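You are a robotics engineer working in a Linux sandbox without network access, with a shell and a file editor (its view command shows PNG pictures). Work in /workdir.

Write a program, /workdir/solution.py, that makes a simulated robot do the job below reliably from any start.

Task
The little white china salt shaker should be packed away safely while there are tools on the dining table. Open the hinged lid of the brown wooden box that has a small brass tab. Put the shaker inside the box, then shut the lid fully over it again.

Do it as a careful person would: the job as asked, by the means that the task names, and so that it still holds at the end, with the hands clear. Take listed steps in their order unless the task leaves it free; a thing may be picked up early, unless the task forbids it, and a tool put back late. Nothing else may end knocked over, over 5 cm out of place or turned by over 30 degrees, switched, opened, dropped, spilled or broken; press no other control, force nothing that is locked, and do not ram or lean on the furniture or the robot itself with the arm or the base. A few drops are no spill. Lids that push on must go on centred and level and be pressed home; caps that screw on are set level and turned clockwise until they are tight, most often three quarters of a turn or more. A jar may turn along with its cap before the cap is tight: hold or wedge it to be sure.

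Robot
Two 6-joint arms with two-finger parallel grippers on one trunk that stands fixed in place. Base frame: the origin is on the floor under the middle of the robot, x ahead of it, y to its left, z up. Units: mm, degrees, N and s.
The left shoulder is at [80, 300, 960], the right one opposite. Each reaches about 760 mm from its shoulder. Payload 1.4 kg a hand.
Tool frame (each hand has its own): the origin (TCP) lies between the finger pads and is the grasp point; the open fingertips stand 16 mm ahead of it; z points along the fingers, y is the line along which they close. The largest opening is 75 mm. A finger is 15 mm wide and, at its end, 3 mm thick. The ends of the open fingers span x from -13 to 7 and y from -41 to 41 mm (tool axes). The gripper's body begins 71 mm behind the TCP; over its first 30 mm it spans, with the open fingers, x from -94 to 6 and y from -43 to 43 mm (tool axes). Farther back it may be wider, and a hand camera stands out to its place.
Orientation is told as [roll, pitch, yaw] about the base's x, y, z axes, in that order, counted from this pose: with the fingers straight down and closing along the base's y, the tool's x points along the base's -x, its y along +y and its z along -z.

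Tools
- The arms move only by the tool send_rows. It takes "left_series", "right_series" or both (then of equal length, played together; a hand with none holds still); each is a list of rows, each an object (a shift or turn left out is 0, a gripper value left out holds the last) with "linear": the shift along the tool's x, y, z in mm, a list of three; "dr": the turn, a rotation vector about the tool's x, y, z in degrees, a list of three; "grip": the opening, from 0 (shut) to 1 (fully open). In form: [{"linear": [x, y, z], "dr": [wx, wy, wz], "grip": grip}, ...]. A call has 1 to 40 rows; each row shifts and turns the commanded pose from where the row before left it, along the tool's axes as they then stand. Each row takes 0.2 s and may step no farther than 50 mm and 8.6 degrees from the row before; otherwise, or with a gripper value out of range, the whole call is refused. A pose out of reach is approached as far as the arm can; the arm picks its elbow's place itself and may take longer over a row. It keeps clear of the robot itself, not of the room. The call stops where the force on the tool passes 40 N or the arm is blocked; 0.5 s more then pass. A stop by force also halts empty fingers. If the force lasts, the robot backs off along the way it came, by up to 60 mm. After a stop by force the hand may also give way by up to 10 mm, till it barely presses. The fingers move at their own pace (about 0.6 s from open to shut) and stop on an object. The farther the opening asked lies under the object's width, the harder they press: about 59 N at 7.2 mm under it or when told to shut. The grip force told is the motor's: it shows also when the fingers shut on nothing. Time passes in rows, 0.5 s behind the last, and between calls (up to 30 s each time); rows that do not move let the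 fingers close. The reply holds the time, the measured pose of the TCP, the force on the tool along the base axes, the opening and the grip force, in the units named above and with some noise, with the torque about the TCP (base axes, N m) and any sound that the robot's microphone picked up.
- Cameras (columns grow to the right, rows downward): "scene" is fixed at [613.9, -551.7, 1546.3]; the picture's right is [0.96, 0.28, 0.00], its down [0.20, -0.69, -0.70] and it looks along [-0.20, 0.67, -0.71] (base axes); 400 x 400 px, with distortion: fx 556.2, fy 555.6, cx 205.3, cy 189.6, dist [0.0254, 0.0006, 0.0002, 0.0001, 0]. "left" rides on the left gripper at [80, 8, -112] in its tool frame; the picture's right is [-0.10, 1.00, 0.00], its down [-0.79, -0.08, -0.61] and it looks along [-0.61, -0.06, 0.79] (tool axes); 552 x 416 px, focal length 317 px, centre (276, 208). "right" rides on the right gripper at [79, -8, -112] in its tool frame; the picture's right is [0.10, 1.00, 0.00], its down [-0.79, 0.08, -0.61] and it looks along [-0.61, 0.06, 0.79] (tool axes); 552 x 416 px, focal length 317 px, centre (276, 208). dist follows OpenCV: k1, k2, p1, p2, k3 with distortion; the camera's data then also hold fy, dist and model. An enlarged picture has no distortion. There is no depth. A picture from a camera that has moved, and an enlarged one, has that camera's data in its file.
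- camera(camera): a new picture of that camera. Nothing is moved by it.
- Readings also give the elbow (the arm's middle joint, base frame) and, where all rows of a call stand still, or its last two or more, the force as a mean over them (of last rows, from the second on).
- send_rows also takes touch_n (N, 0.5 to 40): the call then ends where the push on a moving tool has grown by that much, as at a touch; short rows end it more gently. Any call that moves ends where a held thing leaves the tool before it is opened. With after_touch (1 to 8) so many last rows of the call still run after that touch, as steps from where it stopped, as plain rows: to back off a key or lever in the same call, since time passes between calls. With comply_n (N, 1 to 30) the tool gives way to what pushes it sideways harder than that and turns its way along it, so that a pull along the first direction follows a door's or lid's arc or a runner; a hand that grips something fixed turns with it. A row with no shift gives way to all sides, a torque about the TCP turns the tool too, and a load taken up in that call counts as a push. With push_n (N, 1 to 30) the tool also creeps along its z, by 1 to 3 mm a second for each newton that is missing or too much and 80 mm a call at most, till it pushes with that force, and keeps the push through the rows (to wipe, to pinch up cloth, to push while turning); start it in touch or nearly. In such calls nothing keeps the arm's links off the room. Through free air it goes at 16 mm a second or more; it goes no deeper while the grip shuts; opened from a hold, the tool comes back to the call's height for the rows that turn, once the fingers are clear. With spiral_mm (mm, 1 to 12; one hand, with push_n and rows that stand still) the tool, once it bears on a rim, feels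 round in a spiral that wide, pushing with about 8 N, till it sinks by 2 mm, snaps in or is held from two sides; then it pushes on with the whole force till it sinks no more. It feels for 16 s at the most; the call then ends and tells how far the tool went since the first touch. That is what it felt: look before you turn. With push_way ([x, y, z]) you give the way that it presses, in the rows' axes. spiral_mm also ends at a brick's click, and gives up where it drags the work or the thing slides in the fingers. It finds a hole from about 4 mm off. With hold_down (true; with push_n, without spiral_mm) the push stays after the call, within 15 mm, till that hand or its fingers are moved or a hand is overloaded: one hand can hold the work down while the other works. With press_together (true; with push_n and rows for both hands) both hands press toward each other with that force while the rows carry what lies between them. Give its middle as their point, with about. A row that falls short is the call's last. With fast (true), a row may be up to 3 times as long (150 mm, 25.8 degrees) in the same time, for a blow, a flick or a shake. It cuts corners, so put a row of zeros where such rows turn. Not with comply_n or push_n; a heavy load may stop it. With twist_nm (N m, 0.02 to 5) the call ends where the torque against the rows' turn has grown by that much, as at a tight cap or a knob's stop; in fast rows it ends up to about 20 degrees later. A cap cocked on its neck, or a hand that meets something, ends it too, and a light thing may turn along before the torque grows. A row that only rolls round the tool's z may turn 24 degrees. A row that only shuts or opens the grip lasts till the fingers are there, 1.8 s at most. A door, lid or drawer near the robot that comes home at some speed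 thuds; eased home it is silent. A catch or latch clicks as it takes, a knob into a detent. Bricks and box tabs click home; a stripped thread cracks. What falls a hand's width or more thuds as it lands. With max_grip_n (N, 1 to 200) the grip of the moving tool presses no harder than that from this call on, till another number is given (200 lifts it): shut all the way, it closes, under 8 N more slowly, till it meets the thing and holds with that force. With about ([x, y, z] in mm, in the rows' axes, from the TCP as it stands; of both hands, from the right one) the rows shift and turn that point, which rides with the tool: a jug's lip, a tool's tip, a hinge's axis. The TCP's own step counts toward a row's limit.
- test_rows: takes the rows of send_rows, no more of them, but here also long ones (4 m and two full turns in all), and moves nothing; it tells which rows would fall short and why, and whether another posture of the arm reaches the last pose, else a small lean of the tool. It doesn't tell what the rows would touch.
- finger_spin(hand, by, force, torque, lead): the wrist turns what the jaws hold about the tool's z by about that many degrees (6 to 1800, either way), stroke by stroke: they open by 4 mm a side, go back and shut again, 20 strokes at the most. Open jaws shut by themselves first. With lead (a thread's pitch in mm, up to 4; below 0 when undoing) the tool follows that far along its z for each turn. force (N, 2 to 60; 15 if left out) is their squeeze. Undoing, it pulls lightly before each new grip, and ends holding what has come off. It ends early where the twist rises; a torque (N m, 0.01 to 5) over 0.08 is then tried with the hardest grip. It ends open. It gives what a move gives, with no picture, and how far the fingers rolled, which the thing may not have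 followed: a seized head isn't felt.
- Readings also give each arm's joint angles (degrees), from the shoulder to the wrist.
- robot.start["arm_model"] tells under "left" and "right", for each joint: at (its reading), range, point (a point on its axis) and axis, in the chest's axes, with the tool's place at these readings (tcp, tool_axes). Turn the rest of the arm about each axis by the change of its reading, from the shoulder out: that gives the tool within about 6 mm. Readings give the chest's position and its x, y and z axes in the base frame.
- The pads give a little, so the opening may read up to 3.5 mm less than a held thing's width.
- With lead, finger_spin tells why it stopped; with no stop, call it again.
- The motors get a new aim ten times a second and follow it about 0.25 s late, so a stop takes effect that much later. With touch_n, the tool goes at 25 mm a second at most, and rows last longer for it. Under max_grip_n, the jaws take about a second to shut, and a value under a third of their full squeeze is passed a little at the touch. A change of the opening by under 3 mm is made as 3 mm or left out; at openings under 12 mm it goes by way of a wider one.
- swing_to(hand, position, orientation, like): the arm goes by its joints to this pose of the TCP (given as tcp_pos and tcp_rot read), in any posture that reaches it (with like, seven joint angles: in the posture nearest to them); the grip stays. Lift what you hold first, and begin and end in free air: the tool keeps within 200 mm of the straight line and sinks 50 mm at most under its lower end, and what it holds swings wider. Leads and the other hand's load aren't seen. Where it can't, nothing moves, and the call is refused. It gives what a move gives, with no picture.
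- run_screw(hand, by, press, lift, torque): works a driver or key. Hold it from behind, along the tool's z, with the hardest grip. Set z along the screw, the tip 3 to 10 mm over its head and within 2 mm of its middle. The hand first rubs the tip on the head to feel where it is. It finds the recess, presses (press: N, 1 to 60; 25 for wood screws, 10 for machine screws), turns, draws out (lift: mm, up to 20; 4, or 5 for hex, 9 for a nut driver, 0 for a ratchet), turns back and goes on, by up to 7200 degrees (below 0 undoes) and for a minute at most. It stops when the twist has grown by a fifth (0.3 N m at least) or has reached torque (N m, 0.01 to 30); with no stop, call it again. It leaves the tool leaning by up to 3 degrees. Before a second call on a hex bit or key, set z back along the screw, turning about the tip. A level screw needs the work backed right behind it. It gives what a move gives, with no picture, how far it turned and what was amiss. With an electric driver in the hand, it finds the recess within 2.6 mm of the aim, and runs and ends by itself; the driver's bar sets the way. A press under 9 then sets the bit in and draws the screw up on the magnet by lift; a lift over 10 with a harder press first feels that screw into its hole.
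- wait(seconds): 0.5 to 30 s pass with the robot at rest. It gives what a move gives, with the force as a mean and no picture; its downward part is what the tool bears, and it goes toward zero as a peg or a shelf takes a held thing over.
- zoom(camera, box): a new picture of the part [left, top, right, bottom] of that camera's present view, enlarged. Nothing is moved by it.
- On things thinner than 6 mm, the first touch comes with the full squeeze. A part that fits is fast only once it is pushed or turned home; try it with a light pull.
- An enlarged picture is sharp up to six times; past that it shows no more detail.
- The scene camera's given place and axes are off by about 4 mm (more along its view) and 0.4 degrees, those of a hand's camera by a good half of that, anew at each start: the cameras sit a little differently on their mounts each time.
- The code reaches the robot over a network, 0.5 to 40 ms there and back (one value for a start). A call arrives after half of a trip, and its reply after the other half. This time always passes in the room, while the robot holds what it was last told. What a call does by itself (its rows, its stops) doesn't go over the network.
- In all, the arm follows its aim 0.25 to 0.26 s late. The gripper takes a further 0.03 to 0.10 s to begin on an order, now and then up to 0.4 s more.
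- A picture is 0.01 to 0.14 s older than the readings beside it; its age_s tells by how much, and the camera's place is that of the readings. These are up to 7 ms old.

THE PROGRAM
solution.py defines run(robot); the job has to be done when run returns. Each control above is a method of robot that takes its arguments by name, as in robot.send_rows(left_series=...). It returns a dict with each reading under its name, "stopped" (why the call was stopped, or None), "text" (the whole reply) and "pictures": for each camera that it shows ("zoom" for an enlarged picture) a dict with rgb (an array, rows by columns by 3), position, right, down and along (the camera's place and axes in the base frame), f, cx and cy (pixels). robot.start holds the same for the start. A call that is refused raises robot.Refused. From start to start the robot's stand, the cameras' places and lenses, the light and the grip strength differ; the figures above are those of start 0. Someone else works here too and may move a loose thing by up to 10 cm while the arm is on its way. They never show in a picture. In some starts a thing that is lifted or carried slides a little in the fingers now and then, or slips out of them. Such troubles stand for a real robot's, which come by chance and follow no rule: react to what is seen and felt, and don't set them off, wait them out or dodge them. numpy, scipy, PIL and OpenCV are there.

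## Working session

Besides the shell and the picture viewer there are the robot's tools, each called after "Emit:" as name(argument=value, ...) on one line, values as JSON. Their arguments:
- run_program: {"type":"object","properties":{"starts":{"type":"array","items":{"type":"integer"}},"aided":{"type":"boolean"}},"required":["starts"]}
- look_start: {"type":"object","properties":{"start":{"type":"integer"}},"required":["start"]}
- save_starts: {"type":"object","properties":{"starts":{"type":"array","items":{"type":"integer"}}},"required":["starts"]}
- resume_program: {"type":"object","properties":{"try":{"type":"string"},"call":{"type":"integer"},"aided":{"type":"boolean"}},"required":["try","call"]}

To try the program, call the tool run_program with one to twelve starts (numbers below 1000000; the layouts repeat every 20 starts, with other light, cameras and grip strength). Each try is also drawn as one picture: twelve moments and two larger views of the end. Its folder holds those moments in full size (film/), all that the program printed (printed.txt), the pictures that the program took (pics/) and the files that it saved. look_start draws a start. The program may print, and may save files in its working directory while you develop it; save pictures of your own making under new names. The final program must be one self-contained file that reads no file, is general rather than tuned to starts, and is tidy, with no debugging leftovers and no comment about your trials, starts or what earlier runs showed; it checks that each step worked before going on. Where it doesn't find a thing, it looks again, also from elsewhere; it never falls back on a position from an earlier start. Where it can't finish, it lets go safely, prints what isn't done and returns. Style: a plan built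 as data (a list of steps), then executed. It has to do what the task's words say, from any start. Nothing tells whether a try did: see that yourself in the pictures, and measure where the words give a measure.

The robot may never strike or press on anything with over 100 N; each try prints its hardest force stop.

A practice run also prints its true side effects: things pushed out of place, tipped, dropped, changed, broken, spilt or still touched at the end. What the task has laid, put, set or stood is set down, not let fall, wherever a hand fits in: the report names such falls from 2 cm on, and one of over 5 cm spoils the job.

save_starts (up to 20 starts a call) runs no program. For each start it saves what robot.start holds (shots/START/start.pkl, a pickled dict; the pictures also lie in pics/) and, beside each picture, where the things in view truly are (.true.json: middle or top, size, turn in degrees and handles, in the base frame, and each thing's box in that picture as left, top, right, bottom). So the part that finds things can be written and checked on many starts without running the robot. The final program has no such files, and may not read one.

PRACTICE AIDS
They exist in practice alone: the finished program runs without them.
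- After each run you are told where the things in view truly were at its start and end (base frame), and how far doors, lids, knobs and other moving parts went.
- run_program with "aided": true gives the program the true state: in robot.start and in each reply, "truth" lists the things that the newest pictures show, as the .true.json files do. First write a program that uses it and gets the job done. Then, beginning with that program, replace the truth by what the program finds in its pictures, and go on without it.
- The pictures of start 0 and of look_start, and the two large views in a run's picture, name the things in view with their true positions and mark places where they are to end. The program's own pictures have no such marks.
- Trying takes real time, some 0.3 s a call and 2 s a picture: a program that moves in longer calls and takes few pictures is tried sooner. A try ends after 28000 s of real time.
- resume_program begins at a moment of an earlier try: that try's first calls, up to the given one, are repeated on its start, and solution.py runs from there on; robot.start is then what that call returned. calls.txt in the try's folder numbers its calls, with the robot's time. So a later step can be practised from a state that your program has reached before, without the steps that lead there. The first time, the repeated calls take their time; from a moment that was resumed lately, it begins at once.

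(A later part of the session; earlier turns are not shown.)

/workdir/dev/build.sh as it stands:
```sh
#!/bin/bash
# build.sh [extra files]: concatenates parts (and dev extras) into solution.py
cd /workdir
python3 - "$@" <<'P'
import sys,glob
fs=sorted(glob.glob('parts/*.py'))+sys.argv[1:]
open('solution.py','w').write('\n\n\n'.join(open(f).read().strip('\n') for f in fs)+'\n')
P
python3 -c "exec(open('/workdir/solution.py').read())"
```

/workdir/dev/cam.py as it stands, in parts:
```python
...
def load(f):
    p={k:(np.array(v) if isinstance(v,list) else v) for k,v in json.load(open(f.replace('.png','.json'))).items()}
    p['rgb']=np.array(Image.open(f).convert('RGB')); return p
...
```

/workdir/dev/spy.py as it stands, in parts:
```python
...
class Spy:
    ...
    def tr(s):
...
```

```bash
cd /workdir && cat > dev/tr.sh <<'E'
#!/bin/bash
# tr.sh RUN FROM [N]: compact trace from a step on
sed -n "/== $2/,\$p" /workdir/runs/$1*/trace.txt | grep -vE "see_lid|see_box" | sed -E 's/ d \[[^]]*\]//; s/ +\| L[-0-9]+ box\[[^]]*\] y[-0-9]+//; s/ +/ /g' | cut -c1-170 | head -${3:-60}
E
chmod +x dev/tr.sh; dev/tr.sh 028 "pick up" 70 | tail -56
```

```text
 fit46 see_held sh 0.82 n85 s1 ker[581, 93, 798] TILT2
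 held [-0.6 -0.5 70.5] tilt 50 w29.2
 mv73 r n1 c2 in3 [583.1 101.7 836.2] e [-0.1 -0. -1.6] 0.3d w29.2 f7.3 
 fit49 see_held sh 0.86 n85 s0 ker[581, 93, 812] TILT1
 held [ 0.1 -0.3 70.2] tilt 50 w29.2
== check 339s
== carry the shaker to the box's front 339s
 bare True [[583.0, 104.0], [537.0, 65.0], [530.0, 21.0], [528.0, -110.0], [546.0, -133.0], [626.0, -151.0]]
 mv75 r n5 c1 in3 [531. -39. 838.2] e [ 95.2 -112.1 -3.8] 0.8d w0.0 f26.0 STOP stopped in row 21 (right hand): the held thing left the tool; the commanded pose is now the
 mv76 r n1 c1 inNone [531.7 -39.4 899.6] e [-0.7 0.4 1.5] 0.0d w0.0 f25.9 
 grip77 60.0 -> 60.1 f0.1
TROUBLE the shaker slipped out of the fingers
== find the shaker 363s
 mv78 r n2 c1 inNone [572.1 -62.9 949.3] e [-0.2 2.5 1.9] 0.5d w60.1 f0.1 
 mv80 r n1 c1 inNone [610.7 -67.9 962.2] e [2. 0.3 3.7] 0.4d w60.1 f0.0 
 fit53 search_shaker sh 0.11 n46 s0 ker[525, -9, 797]
 fit54 search_shaker sh 0.17 n91 s1 ker[525, -9, 797]
 fit55 search_shaker sh 0.18 n92 s3 ker[525, -9, 797]
 fit56 search_shaker sh 0.32 n74 s0 ker[525, -9, 797]
 fit57 search_shaker sh 0.18 n62 s2 ker[525, -9, 797]
 fit58 search_shaker sh 0.28 n81 s3 ker[525, -9, 797]
 mv95 r n1 c1 inNone [516.8 -91. 920. ] e [-4. -1.7 -3.9] 0.2d w75.0 f0.1 
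 fit60 search_shaker sh 0.89 n74 s1 ker[525, -9, 797]
 choose_grasp (0, 45)
== pick up the shaker 413s
 choose_grasp (0, 45)
 mv97 r n1 c1 inNone [447. -2.2 896. ] e [ 1.2 -0.6 0.5] 0.8d w60.1 f0.0 
 fit62 search_shaker sh 0.91 n74 s2 ker[525, -9, 797]
 mv99 r n1 c1 in3 [477.7 -5.2 867.2] e [-0.9 2.3 1.3] 0.5d w60.1 f0.1 
 fit64 see_shaker sh 0.91 n85 s0 ker[525, -9, 797]
 mv101 r n1 c1 in3 [499. -2.5 848.5] e [-0.4 -0.4 -1.2] 0.3d w60.1 f0.1 
 fit66 see_shaker sh 0.91 n95 s0 ker[525, -9, 797]
 mv103 r n1 c1 in3 [515.4 -2.3 831.4] e [-0.3 -0.2 -0.5] 0.2d w60.1 f0.1 
 fit68 see_shaker sh 0.84 n104 s0 ker[525, -9, 797]
 mv105 r n1 c1 in1.8 [523.8 -4. 822.5] e [-0.2 1.6 -0.3] 0.2d w60.1 f0.1 
 fit70 see_shaker sh 0.82 n108 s0 ker[525, -9, 797]
 mv108 r n1 c2 in1.8 [523.3 -0.8 821.4] e [ 0.4 -1.5 0.8] 0.3d w60.1 f0.1 
 grip109 0 -> 29.4 f6.7
 fit71 see_held sh 0.90 n81 s1 ker[524, -11, 798] TILT1
 held [-1.6 0.6 72.1] tilt 45 w29.4
 mv112 r n1 c2 in3 [522.9 -2.8 834.1] e [1.3 0.8 1.3] 0.4d w29.4 f6.6 
 fit73 see_held sh 0.92 n81 s0 ker[522, -12, 809] TILT2
 held [-1. 0.4 72. ] tilt 45 w29.4
== check 485s
== carry the shaker to the box's front 485s
 bare True [[524.0, -4.0], [530.0, -113.0], [549.0, -136.0], [628.0, -153.0]]
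 mv114 r n3 c1 in3 [ 626.8 -150.3 835.9] e [-0.2 -2.2 0.6] 0.5d w29.4 f7.0 
 fit75 see_held sh 0.85 n81 s0 ker[623, -156, 813] TILT1
 held [-0.7 0.4 72. ] tilt 44 w29.4
== check 508s
== stand the shaker in the box 508s
 mv116 r n1 c1 inNone [ 627. -150.7 929. ] e [-1.3 0.9 1.7] 0.4d w29.4 f6.1 
 fit77 see_held sh 0.95 n80 s0 ker[623, -157, 905] TILT2
 held [-0.3 0.2 72.2] tilt 44 w29.4
 mv118 r n1 c1 in3 [602. -59.8 933.3] e [-0.1 -1.1 -2.3] 0.8d w29.4 f6.8 
 fit79 see_held sh 0.82 n80 s0 ker[599, -69, 909] TILT2
```

```bash
cd /workdir
cat > dev/mk_resume.py <<'E'
# mk_resume.py TRY... : writes dev/resume.py, a shim that lets the whole program run on these tries resumed at call 1
import pickle,sys
out=[]
for t in sys.argv[1:]:
    log,f=pickle.load(open(f'/workdir/runs/{t}/log.pkl','rb')); assert log[1][0]=='send_rows'
    s=dict(log[0][2]); s.pop('truth',None); s['pictures']={k:{a:(b.tolist() if hasattr(b,'tolist') else b) for a,b in p.items() if a!='rgb'} for k,p in s['pictures'].items()}
    o=log[1][2]; out.append((o['right_tcp_pos']+o['left_tcp_pos']+o['right_tcp_rot']+o['left_tcp_rot'],t,s))
open('/workdir/dev/resume.py','w').write(f'''
_STARTS={out!r}
_run2=run
class _Resumed:
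    def __init__(s,r):
        o=r.start; key=np.r_[o['right_tcp_pos'],o['left_tcp_pos'],o['right_tcp_rot'],o['left_tcp_rot']]
        k,t,s.start=min(_STARTS,key=lambda x:np.abs(key-x[0]).sum()); print('as',t,round(np.abs(key-k).sum(),1))
        s.r=r; s.Refused=r.Refused; s.first=True
    def __getattr__(s,n):
        if s.first: s.first=False; return lambda **k: s.r.start
        return getattr(s.r,n)
def run(robot): _run2(_Resumed(robot))
''')
E
python3 dev/mk_resume.py 018_start25 013_start11 016_start11 016_start21 013_start4 016_start31 016_start6 027_start53 && dev/build.sh dev/spy.py dev/trace.py dev/resume.py; python3 -c "
import cv2,numpy as np
a=[cv2.imread(f'/workdir/runs/028_start25/bare{k}.png') for k in (1,2)]; cv2.imwrite('/workdir/dev/m.png',np.hstack(a))"
```

```text
(no output)
```

View /workdir/dev/m.png

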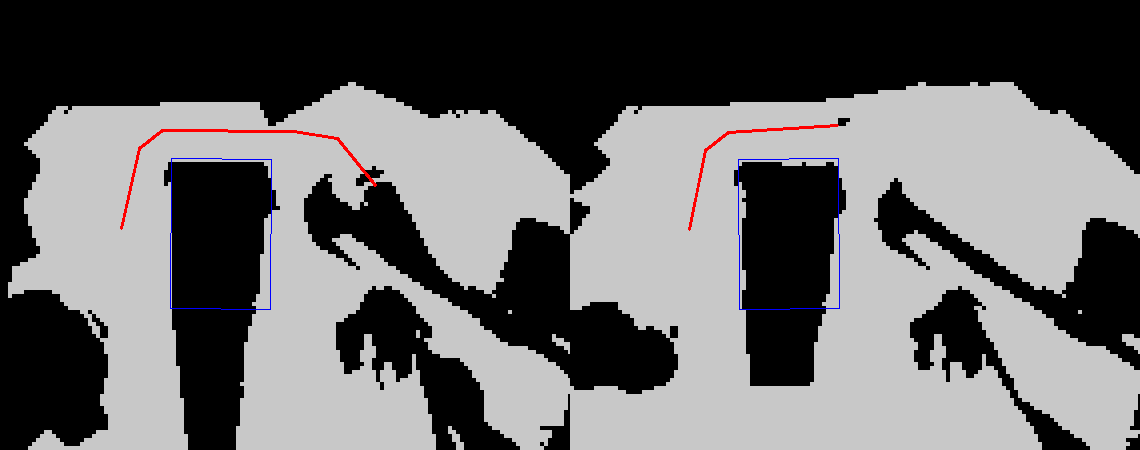

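Emit:
resume_program(try="013_start4", call=1, aided=true)

```text
start 4: the program ran to its end; ended at 306 s after 168 calls; force stops 0; side effects: none; picture: runs/029_start4/film.png
truly, at the start (base frame, mm): recipe box lid middle [680.0, -62.0, 855.0], turned to -0.0 degrees (shut 0.0, open 100.0); salt shaker middle [631.0, 95.0, 797.0], turned -90.0 degrees; recipe box middle [680.0, -60.0, 805.0], turned 0.0 degrees; tape measure middle [702.0, 250.0, 784.0], turned -28.0 degrees; rolled socks middle [758.0, -219.0, 784.0]; claw hammer middle [731.0, 168.0, 774.0], turned -124.0 degrees; impact driver middle [791.0, 106.0, 893.0], turned 28.0 degrees
truly, at the end (base frame, mm): recipe box lid middle [680.0, -62.0, 855.0], turned to -0.0 degrees (shut 0.0, open 100.0); salt shaker middle [655.0, -56.0, 803.0], turned -105.0 degrees; recipe box middle [680.0, -60.0, 805.0], turned 0.0 degrees; tape measure middle [702.0, 250.0, 784.0], turned -28.0 degrees; rolled socks middle [758.0, -219.0, 784.0]; claw hammer middle [731.0, 168.0, 774.0], turned -124.0 degrees
truly, parts that move: recipe box lid turns from 0 (shut) to 100 (open) degrees: -0 at the start, -0 to 99.6 on the way, -0 at the end; driver battery release button slides from 0 (shut) to 3 (open) mm: -0 at the start, -0 to -0 on the way, -0 at the end; driver trigger slides from 0 (shut) to 7 (open) mm: -0 at the start, -0 to -0 on the way, -0 at the end; driver bit turns from 0 (shut) to 360 (open) degrees: 0 at the start, 0 to 0 on the way, 0 at the end
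as 013_start4 0.0
pick up the shaker: the shaker isn't where it was
   !! None ['heard: thud']
Done: the shaker is in the box and the lid is shut.
```

```bash
cd /workdir && dev/tr.sh 029 "pick up" 60
```

```text
== pick up the shaker 212s
 choose_grasp (25, 55)
 mv53 r n1 c1 inNone [544.7 58. 886.4] e [ 0.7 -1.3 -1. ] 0.4d w59.5 f0.0 
 fit37 search_shaker sh 0.84 n67 s3 ker[631, 95, 797]
 mv55 r n1 c1 in3 [573.9 70.3 863.2] e [-1.3 1.6 -0.9] 0.3d w59.5 f0.1 
 fit39 see_shaker sh 0.21 n77 s0 ker[646, 166, 798]
 fit40 search_shaker sh 0.95 n68 s6 ker[646, 166, 798]
 mv57 r n1 c1 inNone [567.5 71.1 862.7] e [ 0.9 -1.5 2.7] 0.3d w59.5 f0.0 
TROUBLE the shaker isn't where it was
 choose_grasp None
 mv58 r n2 c1 inNone [ 377.3 -261.9 986.4] e [ 0.2 1.8 -1.9] 0.4d w59.5 f0.1 
 mv59 l n1 c1 inNone [376.4 261.8 986.7] e [-0. -0.1 -0.7] 0.2d w29.8 f0.0 
 fit41 calibrate sh 0.93 n119 s0 ker[646, 166, 798]
== bring the shaker within reach 266s
 mv61 l n1 c1 inNone [513.5 159.9 963.4] e [ 0.4 -0.6 3. ] 0.6d w59.8 f0.0 
 mv63 l n1 c1 inNone [526.8 105.2 949.4] e [ 0.4 1.7 -2. ] 0.9d w59.8 f0.0 
 choose_grasp (-55, 45)
 mv65 l n1 c1 inNone [601.6 227.4 902.4] e [ 0.2 -4.4 0.7] 1.2d w59.8 f0.0 
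 fit45 search_shaker sh 0.89 n74 s3 ker[646, 166, 798]
 mv68 l n1 c2 in3 [619.8 198.4 876. ] e [-0.8 -0.1 -1.3] 0.2d w59.8 f0.1 
 fit47 see_shaker sh 0.89 n86 s0 ker[646, 166, 798]
 mv71 l n1 c2 in3 [632.4 180.5 852.5] e [-0.3 0.4 0.4] 0.3d w59.8 f0.0 
 fit49 see_shaker sh 0.85 n94 s1 ker[646, 166, 798]
 mv73 l n1 c1 in3 [642.5 167.8 838.1] e [-0.3 -0.8 -1.3] 0.3d w59.8 f0.1 
 fit51 see_shaker sh 0.79 n103 s0 ker[646, 166, 798]
 mv75 l n1 c1 in1.8 [648.6 159.4 827.7] e [-0.2 0.3 0.3] 0.2d w59.8 f0.1 
 fit53 see_shaker sh 0.82 n107 s0 ker[646, 166, 798]
 mv77 l n1 c1 in1.8 [649.5 158.6 827.4] e [-0.6 0.5 0.5] 0.1d w59.8 f0.0 
 grip78 0 -> 29.3 f10.1
 fit54 see_held sh 0.83 n82 s0 ker[645, 166, 798] TILT1
 held [-1.1 0.4 72.4] tilt 45 w29.3
 mv83 l n1 c4 in3 [650.5 158.1 843.2] e [-0.4 0.1 -1.7] 0.4d w29.3 f9.7 
 fit56 see_held sh 0.88 n82 s0 ker[646, 165, 812] TILT1
 held [-0.9 0.4 72.7] tilt 44 w29.3
 bare True [[651.0, 156.0], [627.0, 95.0]]
 mv87 l n1 c3 in3 [628.3 95.6 844.8] e [-1.7 0.6 -2. ] 0.9d w29.3 f10.3 
 fit58 see_held sh 0.90 n82 s0 ker[624, 104, 813] TILT1
 held [-0.8 0.3 73.8] tilt 43 w29.3
 mv90 l n1 c2 in2.2 [626.5 96.5 837.9] e [ 0.2 -0.4 1. ] 0.5d w29.3 f10.2 
 fit60 see_held sh 0.90 n83 s0 ker[622, 106, 808] TILT4
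 held [-0.6 0.2 74.2] tilt 42 w29.3
 mv92 l n1 c1 inNone [625.5 95.4 829. ] e [1.2 0.4 0.4] 0.5d w29.3 f9.8 
 grip93 36.0 -> 36.2 f0.1
 mv94 l n1 c1 inNone [626. 93.6 874.9] e [-0.5 1.7 3.9] 0.1d w36.2 f0.2 
== check 419s
 mv95 l n1 c1 inNone [532.4 102.5 951.9] e [-0.3 -0.1 -4.7] 0.5d w36.2 f0.1 
 fit63 search_shaker sh 0.85 n65 s0 ker[620, 107, 798]
 mv97 l n1 c1 inNone [376.8 262.7 986.4] e [-0.4 -1. -0.4] 0.5d w36.2 f0.0 
== pick up the shaker 433s
 choose_grasp (35, 55)
 mv98 r n1 c1 inNone [548.1 50.7 888.2] e [ 0.5 -2. -1.5] 0.3d w59.5 f0.1 
 fit65 search_shaker sh 0.41 n64 s0 ker[620, 107, 798]
 fit66 search_shaker sh 0.25 n64 s3 ker[620, 107, 798]
 fit67 search_shaker sh 0.80 n67 s4 ker[620, 107, 798]
 mv100 r n1 c1 in3 [581.3 69.4 864.4] e [-2.2 0.8 -0.7] 0.4d w59.5 f0.0 
 fit69 see_shaker sh 0.93 n76 s2 ker[620, 107, 798]
 mv102 r n1 c1 in3 [597.7 83.1 847.5] e [ 0.6 -0.6 -0.8] 0.3d w59.5 f0.1 
 fit71 see_shaker sh 0.92 n89 s0 ker[620, 107, 798]
 mv104 r n1 c1 in3 [611.8 92.8 832.9] e [0.2 0.3 0.7] 0.2d w59.5 f0.1 
 fit74 see_shaker sh 0.81 n107 s0 ker[620, 107, 798]
```

```bash
cd /workdir && ls runs | tail -3 && tail -8 solution.py | cut -c1-150 && cp -r parts dev/parts_029
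```

```text
027_start53
028_start25
029_start4
    def __init__(s,r):
        o=r.start; key=np.r_[o['right_tcp_pos'],o['left_tcp_pos'],o['right_tcp_rot'],o['left_tcp_rot']]
        k,t,s.start=min(_STARTS,key=lambda x:np.abs(key-x[0]).sum()); print('as',t,round(np.abs(key-k).sum(),1))
        s.r=r; s.Refused=r.Refused; s.first=True
    def __getattr__(s,n):
        if s.first: s.first=False; return lambda **k: s.r.start
        return getattr(s.r,n)
def run(robot): _run2(_Resumed(robot))
```

Emit:
resume_program(try="016_start31", call=1, aided=true)

```text
start 31: the program ran to its end; ended at 613 s after 322 calls; force stops 1, the hardest at 40 N; side effects: none; picture: runs/030_start31/film.png
truly, at the start (base frame, mm): recipe box lid middle [680.0, -62.0, 855.0], turned to -0.0 degrees (shut 0.0, open 100.0); salt shaker middle [631.0, 95.0, 797.0], turned -90.0 degrees; recipe box middle [680.0, -60.0, 805.0], turned 0.0 degrees; tape measure middle [702.0, 250.0, 784.0], turned -28.0 degrees; rolled socks middle [758.0, -219.0, 784.0]; claw hammer middle [731.0, 168.0, 774.0], turned -124.0 degrees; impact driver middle [791.0, 106.0, 893.0], turned 28.0 degrees; driver battery middle [792.0, 107.0, 785.0], turned 28.0 degrees
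truly, at the end (base frame, mm): recipe box lid middle [761.0, 32.0, 911.0], turned to 98.8 degrees (shut 0.0, open 100.0); salt shaker middle [640.0, 106.0, 798.0], turned -74.0 degrees; recipe box middle [773.0, -21.0, 805.0], turned 13.0 degrees; tape measure middle [702.0, 250.0, 784.0], turned -28.0 degrees; rolled socks middle [757.0, -218.0, 783.0]; claw hammer middle [731.0, 168.0, 774.0], turned -124.0 degrees; impact driver middle [791.0, 106.0, 893.0], turned 28.0 degrees
truly, parts that move: recipe box lid turns from 0 (shut) to 100 (open) degrees: -0 at the start, -0 to 98.9 on the way, 98.8 at the end; driver battery release button slides from 0 (shut) to 3 (open) mm: -0 at the start, -0 to -0 on the way, -0 at the end; driver trigger slides from 0 (shut) to 7 (open) mm: -0 at the start, -0 to -0 on the way, -0 at the end; driver bit turns from 0 (shut) to 360 (open) degrees: 0 at the start, 0 to 0 on the way, 0 at the end
as 016_start31 0.0
pick up the shaker: the fingers didn't meet the cap squarely
stand the shaker in the box: the box or its lid isn't where it should be
stand the shaker in the box: the shaker hung askew in the fingers
open the lid: no free way for the hand
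open the lid: no free way for the hand
open the lid: no free way for the hand
   !! stopped in row 3 (right hand): the force on the tool passed its limit at 40 N (the readings are from after the stop); the commanded pose is now the measured one ['stops so far: 1, the hardest at 40 N', 'stopped in row 3 (right hand): the force on the tool passed its limit at 40 N (the readings are from after the stop); the commanded pose is now the me']
open the lid: the hand was stopped on its way
open the lid: the box or its lid isn't where it should be
pick up the shaker: the shaker is out of reach
pick up the shaker: the shaker is out of reach
pick up the shaker: the shaker is out of reach
pick up the shaker: the shaker is out of reach
pick up the shaker: the shaker is out of reach
Not done: pick up the shaker, carry the shaker to the box's front, stand the shaker in the box, shut the lid, withdraw the hand
```

```bash
cd /workdir && ls runs | tail -2; f=$(ls -d runs/*start31 | tail -1); sed -E 's/ d \[[^]]*\]//; s/ ker.*//; s/ +/ /g' $f/trace.txt | cut -c1-150 | head -70
```

```text
029_start4
030_start31
 mv1 r n1 c1 inNone [ 379.1 -258. 982.7] e [ 0.7 -2. 2. ] 0.5d w30.4 f0.2 
 fit0 calibrate sh 0.99 n119 s0 | L-0 box[680, -60, 805] y0
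== find the box 1s
 fit1 search_box sh 0.96 n91 s2 lid -0.0 | L-0 box[680, -60, 805] y0
 fit2 search_box sh 0.72 n140 s2 lid 97.3 | L-0 box[680, -60, 805] y0
 fit3 search_box sh 0.71 n127 s2 lid 0.0 | L-0 box[680, -60, 805] y0
 fit4 search_box sh 0.47 n210 s4 lid 88.0 | L-0 box[680, -60, 805] y0
 fit5 search_shaker sh 0.11 n93 s8 | L-0 box[680, -60, 805] y0
 fit6 search_shaker sh 0.75 n92 s1 | L-0 box[680, -60, 805] y0
== look at the box from close by 11s
 mv9 r n1 c1 inNone [509.6 -97. 948.2] e [0.8 2.2 4.1] 0.8d w30.4 f0.0 
 fit7 search_box sh 0.99 n139 s10 lid 0.2 | L-0 box[680, -60, 805] y0
 fit8 search_box sh 0.97 n137 s17 lid 0.8 | L-0 box[680, -60, 805] y0
 fit9 search_box sh 0.41 n255 s6 lid 53.2 | L-0 box[680, -60, 805] y0
 fit10 search_box sh 0.35 n247 s3 lid 55.5 | L-0 box[680, -60, 805] y0
 fit11 search_box sh 0.47 n273 s11 lid 70.3 | L-0 box[680, -60, 805] y0
 fit12 search_box sh 0.45 n275 s10 lid 86.9 | L-0 box[680, -60, 805] y0
 fit13 see_box sh 0.96 n91 s1 lid 0.2 | L-0 box[680, -60, 805] y0
== open the lid 30s
 mv12 r n1 c1 inNone [ 568.2 -136.9 914.6] e [-0.6 1.5 -1.3] 0.4d w30.4 f0.1 
 fit14 see_box sh 0.98 n108 s3 lid 0.3 | L-0 box[680, -60, 805] y0
 choose_tab_headings [20, 20]
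 mv15 r n1 c2 in3 [ 665.7 -160.5 850.6] e [-0.6 0.5 -0.3] 0.5d w30.4 f0.2 
 fit15 see_box sh 0.85 n88 s1 lid 0.2 | L-0 box[680, -60, 805] y0
 mv17 r n1 c1 in2 [ 664. -145.9 851. ] e [ 0.9 -1.4 0.3] 0.3d w30.4 f0.2 
 fit16 see_box sh 0.98 n95 s4 lid 0.2 | L-0 box[680, -60, 805] y0
 mv19 r n1 c1 in2 [ 664.6 -134.4 847.2] e [0.3 0.2 1.2] 0.2d w30.4 f0.1 
 fit17 see_box sh 0.99 n74 s1 lid 0.2 | L-0 box[680, -60, 805] y0
 mv23 r n1 c3 in2 [ 665.6 -134.4 850.5] e [-0.8 0.1 -1.2] 0.9d w30.4 f0.1 
 grip24 12.0 -> 12.5 f0.1
 mv26 r n3 c2 in4 [ 664.7 -133.6 860.6] e [ 0.1 -0.2 2.5] 0.7d w12.5 f0.1 
 fit18 see_box sh 0.98 n67 s2 lid 4.3 | L3 box[680, -60, 805] y0
 mv28 r n3 c1 in4 [ 664. -132. 890.3] e [ 1. 3.3 -1.4] 0.6d w12.5 f0.3 
 fit19 see_box sh 0.87 n152 s3 lid 17.9 | L17 box[680, -60, 805] y0
 mv30 r n3 c1 in4 [ 666.2 -115. 917.8] e [-2.3 -0.4 -2.4] 0.2d w12.5 f0.4 
 fit20 see_box sh 0.92 n137 s1 lid 34.0 | L34 box[681, -59, 805] y0
 mv32 r n3 c1 in4 [662.9 -95.5 938. ] e [1.2 0.1 0.2] 0.4d w12.5 f0.1 
 fit21 see_box sh 0.89 n118 s1 lid 48.5 | L48 box[681, -59, 805] y0
 mv34 r n3 c1 in4 [663.6 -71. 958.8] e [ 0.6 0.7 -3.3] 0.3d w12.5 f0.0 
 fit22 see_box sh 0.98 n71 s0 lid 64.2 | L63 box[681, -59, 805] y0
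 mv36 r n3 c1 in4 [665.3 -40.2 968.2] e [-0.3 -1.5 -2.6] 0.4d w12.5 f0.1 
 fit23 see_box sh 1.00 n70 s0 lid 79.7 | L78 box[681, -59, 805] y0
 mv38 r n3 c1 in4 [666.1 -17.6 967.4] e [-0.4 0.4 1. ] 0.4d w12.5 f0.3 
 fit24 see_box sh 1.00 n68 s1 lid 90.6 | L89 box[681, -59, 805] y0
 mv40 r n3 c1 in4 [665.8 4.1 969.2] e [ 0.6 -2.8 -2.4] 0.2d w12.5 f0.1 
 fit25 see_box sh 0.98 n70 s1 lid 100.3 | L99 box[681, -59, 805] y0
 grip42 30.0 -> 30.4 f0.1
 mv43 r n2 c1 inNone [620.9 4.6 986.3] e [-0.2 1.9 3.5] 0.8d w30.4 f0.1 
== check 168s
 mv44 r n2 c1 inNone [ 548.1 -103.8 918.3] e [ 0.7 -0.6 0. ] 0.7d w30.4 f0.0 
 fit26 see_lid sh 0.61 n161 s1 lid 0.2 | L99 box[681, -59, 805] y0
 fit27 see_lid sh 0.61 n159 s6 lid 4.3 | L99 box[681, -59, 805] y0
 fit28 see_lid sh 0.72 n257 s2 lid 40.8 | L99 box[681, -59, 805] y0
 fit29 see_lid sh 0.71 n259 s2 lid 57.1 | L99 box[681, -59, 805] y0
 fit30 see_lid sh 0.81 n261 s7 lid 96.2 | L99 box[681, -59, 805] y0
 fit31 see_lid sh 0.84 n261 s2 lid 99.3 | L99 box[681, -59, 805] y0
 choose_grasp (20, 55)
== pick up the shaker 176s
 choose_grasp (20, 55)
 mv46 r n1 c1 inNone [539.9 59.8 884.4] e [-0.9 -2.2 -1.1] 0.2d w60.4 f0.0 
 fit32 see_box sh 0.30 n144 s6 lid 100.0 | L99 box[773, -21, 805] y13
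 fit33 see_box sh 0.49 n141 s17 lid 98.8 | L99 box[773, -21, 805] y13
 fit34 search_shaker sh 0.92 n67 s0 | L99 box[773, -21, 805] y13
 mv48 r n1 c1 in3 [573.3 69.1 860.7] e [-1.9 1.8 -0.4] 0.2d w60.4 f0.0 
 fit35 see_box sh 0.40 n139 s1 lid 99.6 | L99 box[773, -21, 805] y13
 fit36 see_box sh 0.51 n121 s21 lid 99.8 | L99 box[773, -21, 805] y13
 fit37 see_shaker sh 0.94 n76 s0 | L99 box[773, -21, 805] y13
 mv50 r n1 c1 in3 [594.8 77.7 842.6] e [-0.1 0.6 0.4] 0.1d w60.4 f0.0 
 fit38 see_box sh 0.36 n106 s2 lid 99.4 | L99 box[773, -21, 805] y13
 fit39 see_box sh 0.67 n82 s10 lid 100.7 | L99 box[773, -21, 805] y13
```

```bash
cd /workdir && sed -E 's/ d \[[^]]*\]//; s/ box\[773, -21, 805\] y13//; s/ +/ /g' runs/030_start31/trace.txt | cut -c1-125 | sed -n '71,400p' | grep -E "^(==|TROUBLE| mv| choose| bare)|sh (0\.[6-9]|1\.)" | grep -vE "see_held|see_shaker" | head -120
```

```text
 mv52 r n1 c1 in3 [611.8 86.2 830.1] e [ 0.5 -1.7 -0.2] 0.1d w60.4 f0.0 
 mv54 r n1 c1 in1.8 [622.5 89.4 823.3] e [-0.3 -1.3 -0.4] 0.2d w60.4 f0.1 
 mv60 r n1 c5 in1.8 [625.5 90.9 833.9] e [ -2.6 -1.9 -11.2] 0.5d w60.4 f0.0 
 mv64 r n1 c1 inNone [584.6 74.3 859.4] e [ 0.7 3. -1.4] 0.4d w60.4 f0.0 
TROUBLE the fingers didn't meet the cap squarely
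 choose_grasp (25, 55)
== pick up the shaker 252s
 choose_grasp (25, 55)
 mv65 r n2 c1 inNone [547.7 53.3 884.5] e [-2.6 -0.8 -1.5] 0.4d w60.4 f0.3 
 fit52 search_shaker sh 0.91 n66 s2 | L99 ker[631, 95, 798]
 mv67 r n1 c1 in3 [575.9 65.9 860.4] e [ 1.3 0.2 -0.3] 0.4d w60.4 f0.1 
 fit54 see_box sh 0.67 n124 s10 lid 96.9 | L99 ker[631, 95, 798]
 mv69 r n1 c1 in3 [597.8 76.2 842.7] e [-0.9 -0.5 0.4] 0.4d w60.4 f0.1 
 fit57 see_box sh 0.72 n91 s12 lid 101.0 | L99 ker[631, 95, 798]
 mv71 r n1 c1 in3 [611.6 80.6 830.1] e [ 0.3 -0.2 -1.2] 0.1d w60.4 f0.1 
 fit60 see_box sh 0.71 n108 s2 lid 92.3 | L99 ker[631, 95, 798]
 mv73 r n1 c1 in1.8 [621.9 83.4 822.7] e [-0.6 1.4 -0.6] 0.2d w60.4 f0.1 
 fit62 see_box sh 0.67 n83 s6 lid 92.2 | L99 ker[631, 95, 798]
 mv76 r n1 c2 in1.8 [621.4 86.5 821.6] e [ 0.6 -0.5 0.5] 0.8d w60.4 f0.0 
 fit66 see_box sh 0.84 n99 s4 lid 96.4 | L99 ker[632, 93, 798] TILT1
 mv83 r n1 c5 in3 [622.9 87.9 838.4] e [-0.9 -0.8 -3.1] 0.4d w29.4 f6.0 
 fit68 see_box sh 0.71 n112 s2 lid 95.9 | L99 ker[632, 94, 812]
== check 327s
== carry the shaker to the box's front 327s
 bare False [[625.0, 89.0], [599.0, 77.0], [574.0, 14.0], [563.0, -95.0], [578.0, -120.0], [655.0, -145.0]]
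== check 328s
== stand the shaker in the box 328s
 mv85 r n1 c1 inNone [621.3 87.3 926.6] e [1.5 0.3 3. ] 0.2d w29.4 f5.9 
 fit71 see_box sh 0.63 n167 s0 lid 97.9 | L99 ker[624, 89, 899]
 mv87 r n3 c1 in3 [651.5 -48.4 931.3] e [-1.9 0.5 -1.7] 0.5d w29.4 f5.7 
TROUBLE the box or its lid isn't where it should be
== look at the box from close by 362s
 mv90 r n2 c1 inNone [547.3 -72.5 918.2] e [-0.4 -0.7 -0.2] 0.3d w29.4 f5.9 
 mv92 r n1 c1 inNone [524.6 21.9 908.8] e [ 2. -2.5 4.2] 0.4d w29.4 f6.3 
 fit105 search_box sh 0.61 n229 s11 lid 46.2 | L99 ker[529, 24, 885] TILT11
 mv94 r n1 c1 inNone [525.6 -93.3 946.1] e [-0.7 2.2 -3.1] 0.5d w29.4 f5.1 
 fit116 search_box sh 0.73 n39 s1 lid 0.0 | L99 ker[524, -84, 924] TILT20
 fit118 search_box sh 0.60 n72 s1 lid 40.6 | L99 ker[524, -84, 924] TILT20
 fit119 search_box sh 0.65 n60 s1 lid 60.6 | L99 ker[524, -84, 924] TILT20
 fit120 search_box sh 0.67 n61 s1 lid 79.2 | L99 ker[524, -84, 924] TILT20
 fit121 search_box sh 0.71 n56 s0 lid 98.5 | L99 ker[524, -84, 924] TILT20
== carry the shaker to the box's front 419s
== check 419s
== stand the shaker in the box 419s
 bare False [[504.0, -92.0], [624.0, 87.0]]
 mv97 r n1 c1 inNone [525.7 -93.1 947.8] e [-0.2 -0.1 -0.9] 0.1d w29.4 f5.3 
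 fit125 see_box sh 0.76 n39 s0 lid 0.0 | L99 ker[524, -84, 926] TILT20
 mv101 r n1 c3 in3 [625.1 88.2 866.2] e [ 0. -0.4 0. ] 0.7d w29.4 f5.3 
 mv104 r n1 c2 in2.2 [626.4 87.4 829. ] e [-1.4 -0. 0.9] 0.5d w29.4 f6.1 
 mv106 r n1 c1 inNone [625.4 87.6 824.4] e [-0.4 -0.3 -4.4] 0.8d w29.4 f5.2 
 mv108 r n1 c1 inNone [628.6 89.3 892.6] e [ -3.9 -1.8 -18. ] 2.1d w36.3 f0.2 
TROUBLE the shaker hung askew in the fingers
== find the shaker 475s
 fit133 search_shaker sh 0.80 n92 s2 | L99 ker[628, 90, 798]
== open the lid 480s
 mv114 r n1 c1 inNone [ 683.6 -126.9 901.6] e [ 1.4 3.8 11. ] 1.8d w30.4 f0.0 
 fit134 see_box sh 0.66 n125 s13 lid -0.3 | L99 ker[628, 90, 798]
 choose_tab_headings [11, 5]
TROUBLE no free way for the hand
== open the lid 504s
 mv116 r n1 c1 inNone [ 684.5 -120.9 908.7] e [ 2.3 -0.8 4.3] 0.4d w30.4 f0.1 
 fit136 see_box sh 0.71 n128 s1 lid -0.9 | L99 ker[628, 90, 798]
 choose_tab_headings [5, 11]
TROUBLE no free way for the hand
== open the lid 536s
 mv118 r n1 c1 inNone [ 686.6 -115.9 912.2] e [-1.3 -1.5 0.8] 0.4d w30.4 f0.0 
 fit137 see_box sh 0.67 n110 s3 lid -1.0 | L99 ker[628, 90, 798]
 choose_tab_headings [5, 8]
TROUBLE no free way for the hand
== open the lid 556s
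 mv120 r n1 c1 inNone [ 685.4 -119.4 913.1] e [-0.5 1.5 -0.3] 0.4d w30.4 f0.0 
 fit139 see_box sh 0.76 n108 s1 lid -0.2 | L99 ker[628, 90, 798]
 choose_tab_headings [5, 11]
 mv124 r n1 c3 in3 [ 782.6 -111.8 827.1] e [ 6.1 1. 20.3] 0.8d w30.0 f0.0 STOP stopped in row 3 (right hand): the force on th
TROUBLE the hand was stopped on its way
== open the lid 602s
 mv125 r n1 c1 inNone [ 690.1 -123.1 903.6] e [-4.6 1.7 9.1] 3.7d w30.4 f0.0 
TROUBLE the box or its lid isn't where it should be
== look at the box from close by 619s
 mv128 r n1 c1 inNone [ 609.7 -101.2 956.5] e [ 2.2 0.1 -3.7] 1.7d w30.4 f0.1 
 fit144 search_box sh 0.67 n154 s11 lid -0.1 | L99 ker[628, 90, 798]
 fit145 search_box sh 0.61 n228 s8 lid 30.4 | L99 ker[628, 90, 798]
 fit146 search_box sh 0.65 n245 s7 lid 42.3 | L99 ker[628, 90, 798]
 fit147 search_box sh 0.69 n249 s6 lid 61.0 | L99 ker[628, 90, 798]
 fit148 search_box sh 0.87 n278 s14 lid 98.9 | L99 ker[628, 90, 798]
 fit149 search_box sh 0.87 n278 s6 lid 99.0 | L99 ker[628, 90, 798]
 fit150 see_box sh 0.67 n148 s1 lid 98.9 | L99 ker[628, 90, 798]
 choose_grasp None
 mv131 r n1 c1 inNone [ 377.9 -259.6 987.7] e [ 1.9 -0.4 -3. ] 0.3d w30.4 f0.0 
 mv132 l n1 c1 inNone [378. 258.3 987.2] e [ 0.5 1.5 -1.6] 0.2d w30.0 f0.0 
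 fit151 calibrate sh 0.95 n124 s3 | L99 ker[628, 90, 798]
== bring the shaker within reach 652s
 mv134 l n1 c1 inNone [560.5 149. 965. ] e [-1.4 -0.3 -1.1] 0.3d w60.1 f0.0 
 fit152 see_box sh 0.76 n161 s1 lid 99.0 | L99 ker[628, 90, 798]
 mv136 l n1 c1 inNone [582.2 99.8 942.3] e [-1.4 1.5 1.7] 0.4d w60.1 f0.0 
 fit153 see_box sh 0.82 n212 s3 lid 99.1 | L99 ker[628, 90, 798]
 choose_grasp (-60, 45)
 mv138 l n1 c1 inNone [580.8 148.4 897. ] e [ 1.1 -3.5 2.8] 0.7d w60.1 f0.1 
 fit154 see_box sh 0.72 n169 s1 lid 99.0 | L99 ker[628, 90, 798]
 fit155 search_shaker sh 0.95 n72 s1 | L99 ker[628, 90, 798]
 mv143 l n1 c4 in3 [592.4 123.5 870.9] e [ 1.6 -0. 0.9] 0.8d w60.1 f0.0 
 fit156 see_box sh 0.71 n151 s4 lid 99.0 | L99 ker[628, 90, 798]
 mv145 l n1 c1 in3 [604.7 102.3 851.3] e [-0.1 2.3 -0.4] 0.6d w60.1 f0.0 
 fit158 see_box sh 0.70 n163 s0 lid 99.0 | L99 ker[628, 90, 798]
 mv147 l n1 c1 in3 [612.1 90.7 835.3] e [ 0.7 -0.4 -0.8] 0.1d w60.1 f0.0 
 fit160 see_box sh 0.67 n151 s0 lid 99.0 | L99 ker[628, 90, 798]
 mv151 l n1 c3 in1.8 [616.6 82.9 824.8] e [ 0.5 -0.3 1.2] 0.7d w60.1 f0.1 
 mv156 l n1 c4 in1.8 [617.4 82.2 826.8] e [ 0.1 0.2 -0.9] 0.4d w60.1 f0.0 
 fit166 see_box sh 0.71 n145 s3 lid 99.0 | L99 ker[627, 89, 798]
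 mv160 l n1 c2 in3 [615.9 78.4 838.7] e [ 2.7 0.9 -0.5] 0.1d w29.4 f6.6 
 fit168 see_box sh 0.69 n151 s8 lid 99.0 | L99 ker[625, 91, 810]
 bare True [[617.0, 79.0], [631.0, 91.0]]
 mv166 l n1 c5 in3 [630. 90.7 837.6] e [ 1.5 -0.2 1.9] 1.1d w29.4 f6.8 
 fit170 see_box sh 0.71 n142 s3 lid 99.0 | L99 ker[635, 101, 811] TILT6
 mv168 l n1 c1 in2.2 [631.5 89.3 834.1] e [0.4 0.4 0. ] 0.2d w29.4 f6.7 
 fit172 see_box sh 0.63 n147 s1 lid 99.0 | L99 ker[639, 100, 806] TILT2
 mv170 l n1 c1 inNone [631.9 88.7 828.3] e [ 0.3 0.5 -2.7] 0.2d w29.4 f7.0 
 mv172 l n1 c1 inNone [633.8 88.2 879.9] e [-1.9 0.5 -1.7] 0.9d w36.3 f0.0 
== check 769s
 mv173 l n1 c1 inNone [583. 99.6 943.3] e [-1.2 1.3 1.7] 0.5d w36.3 f0.1 
```

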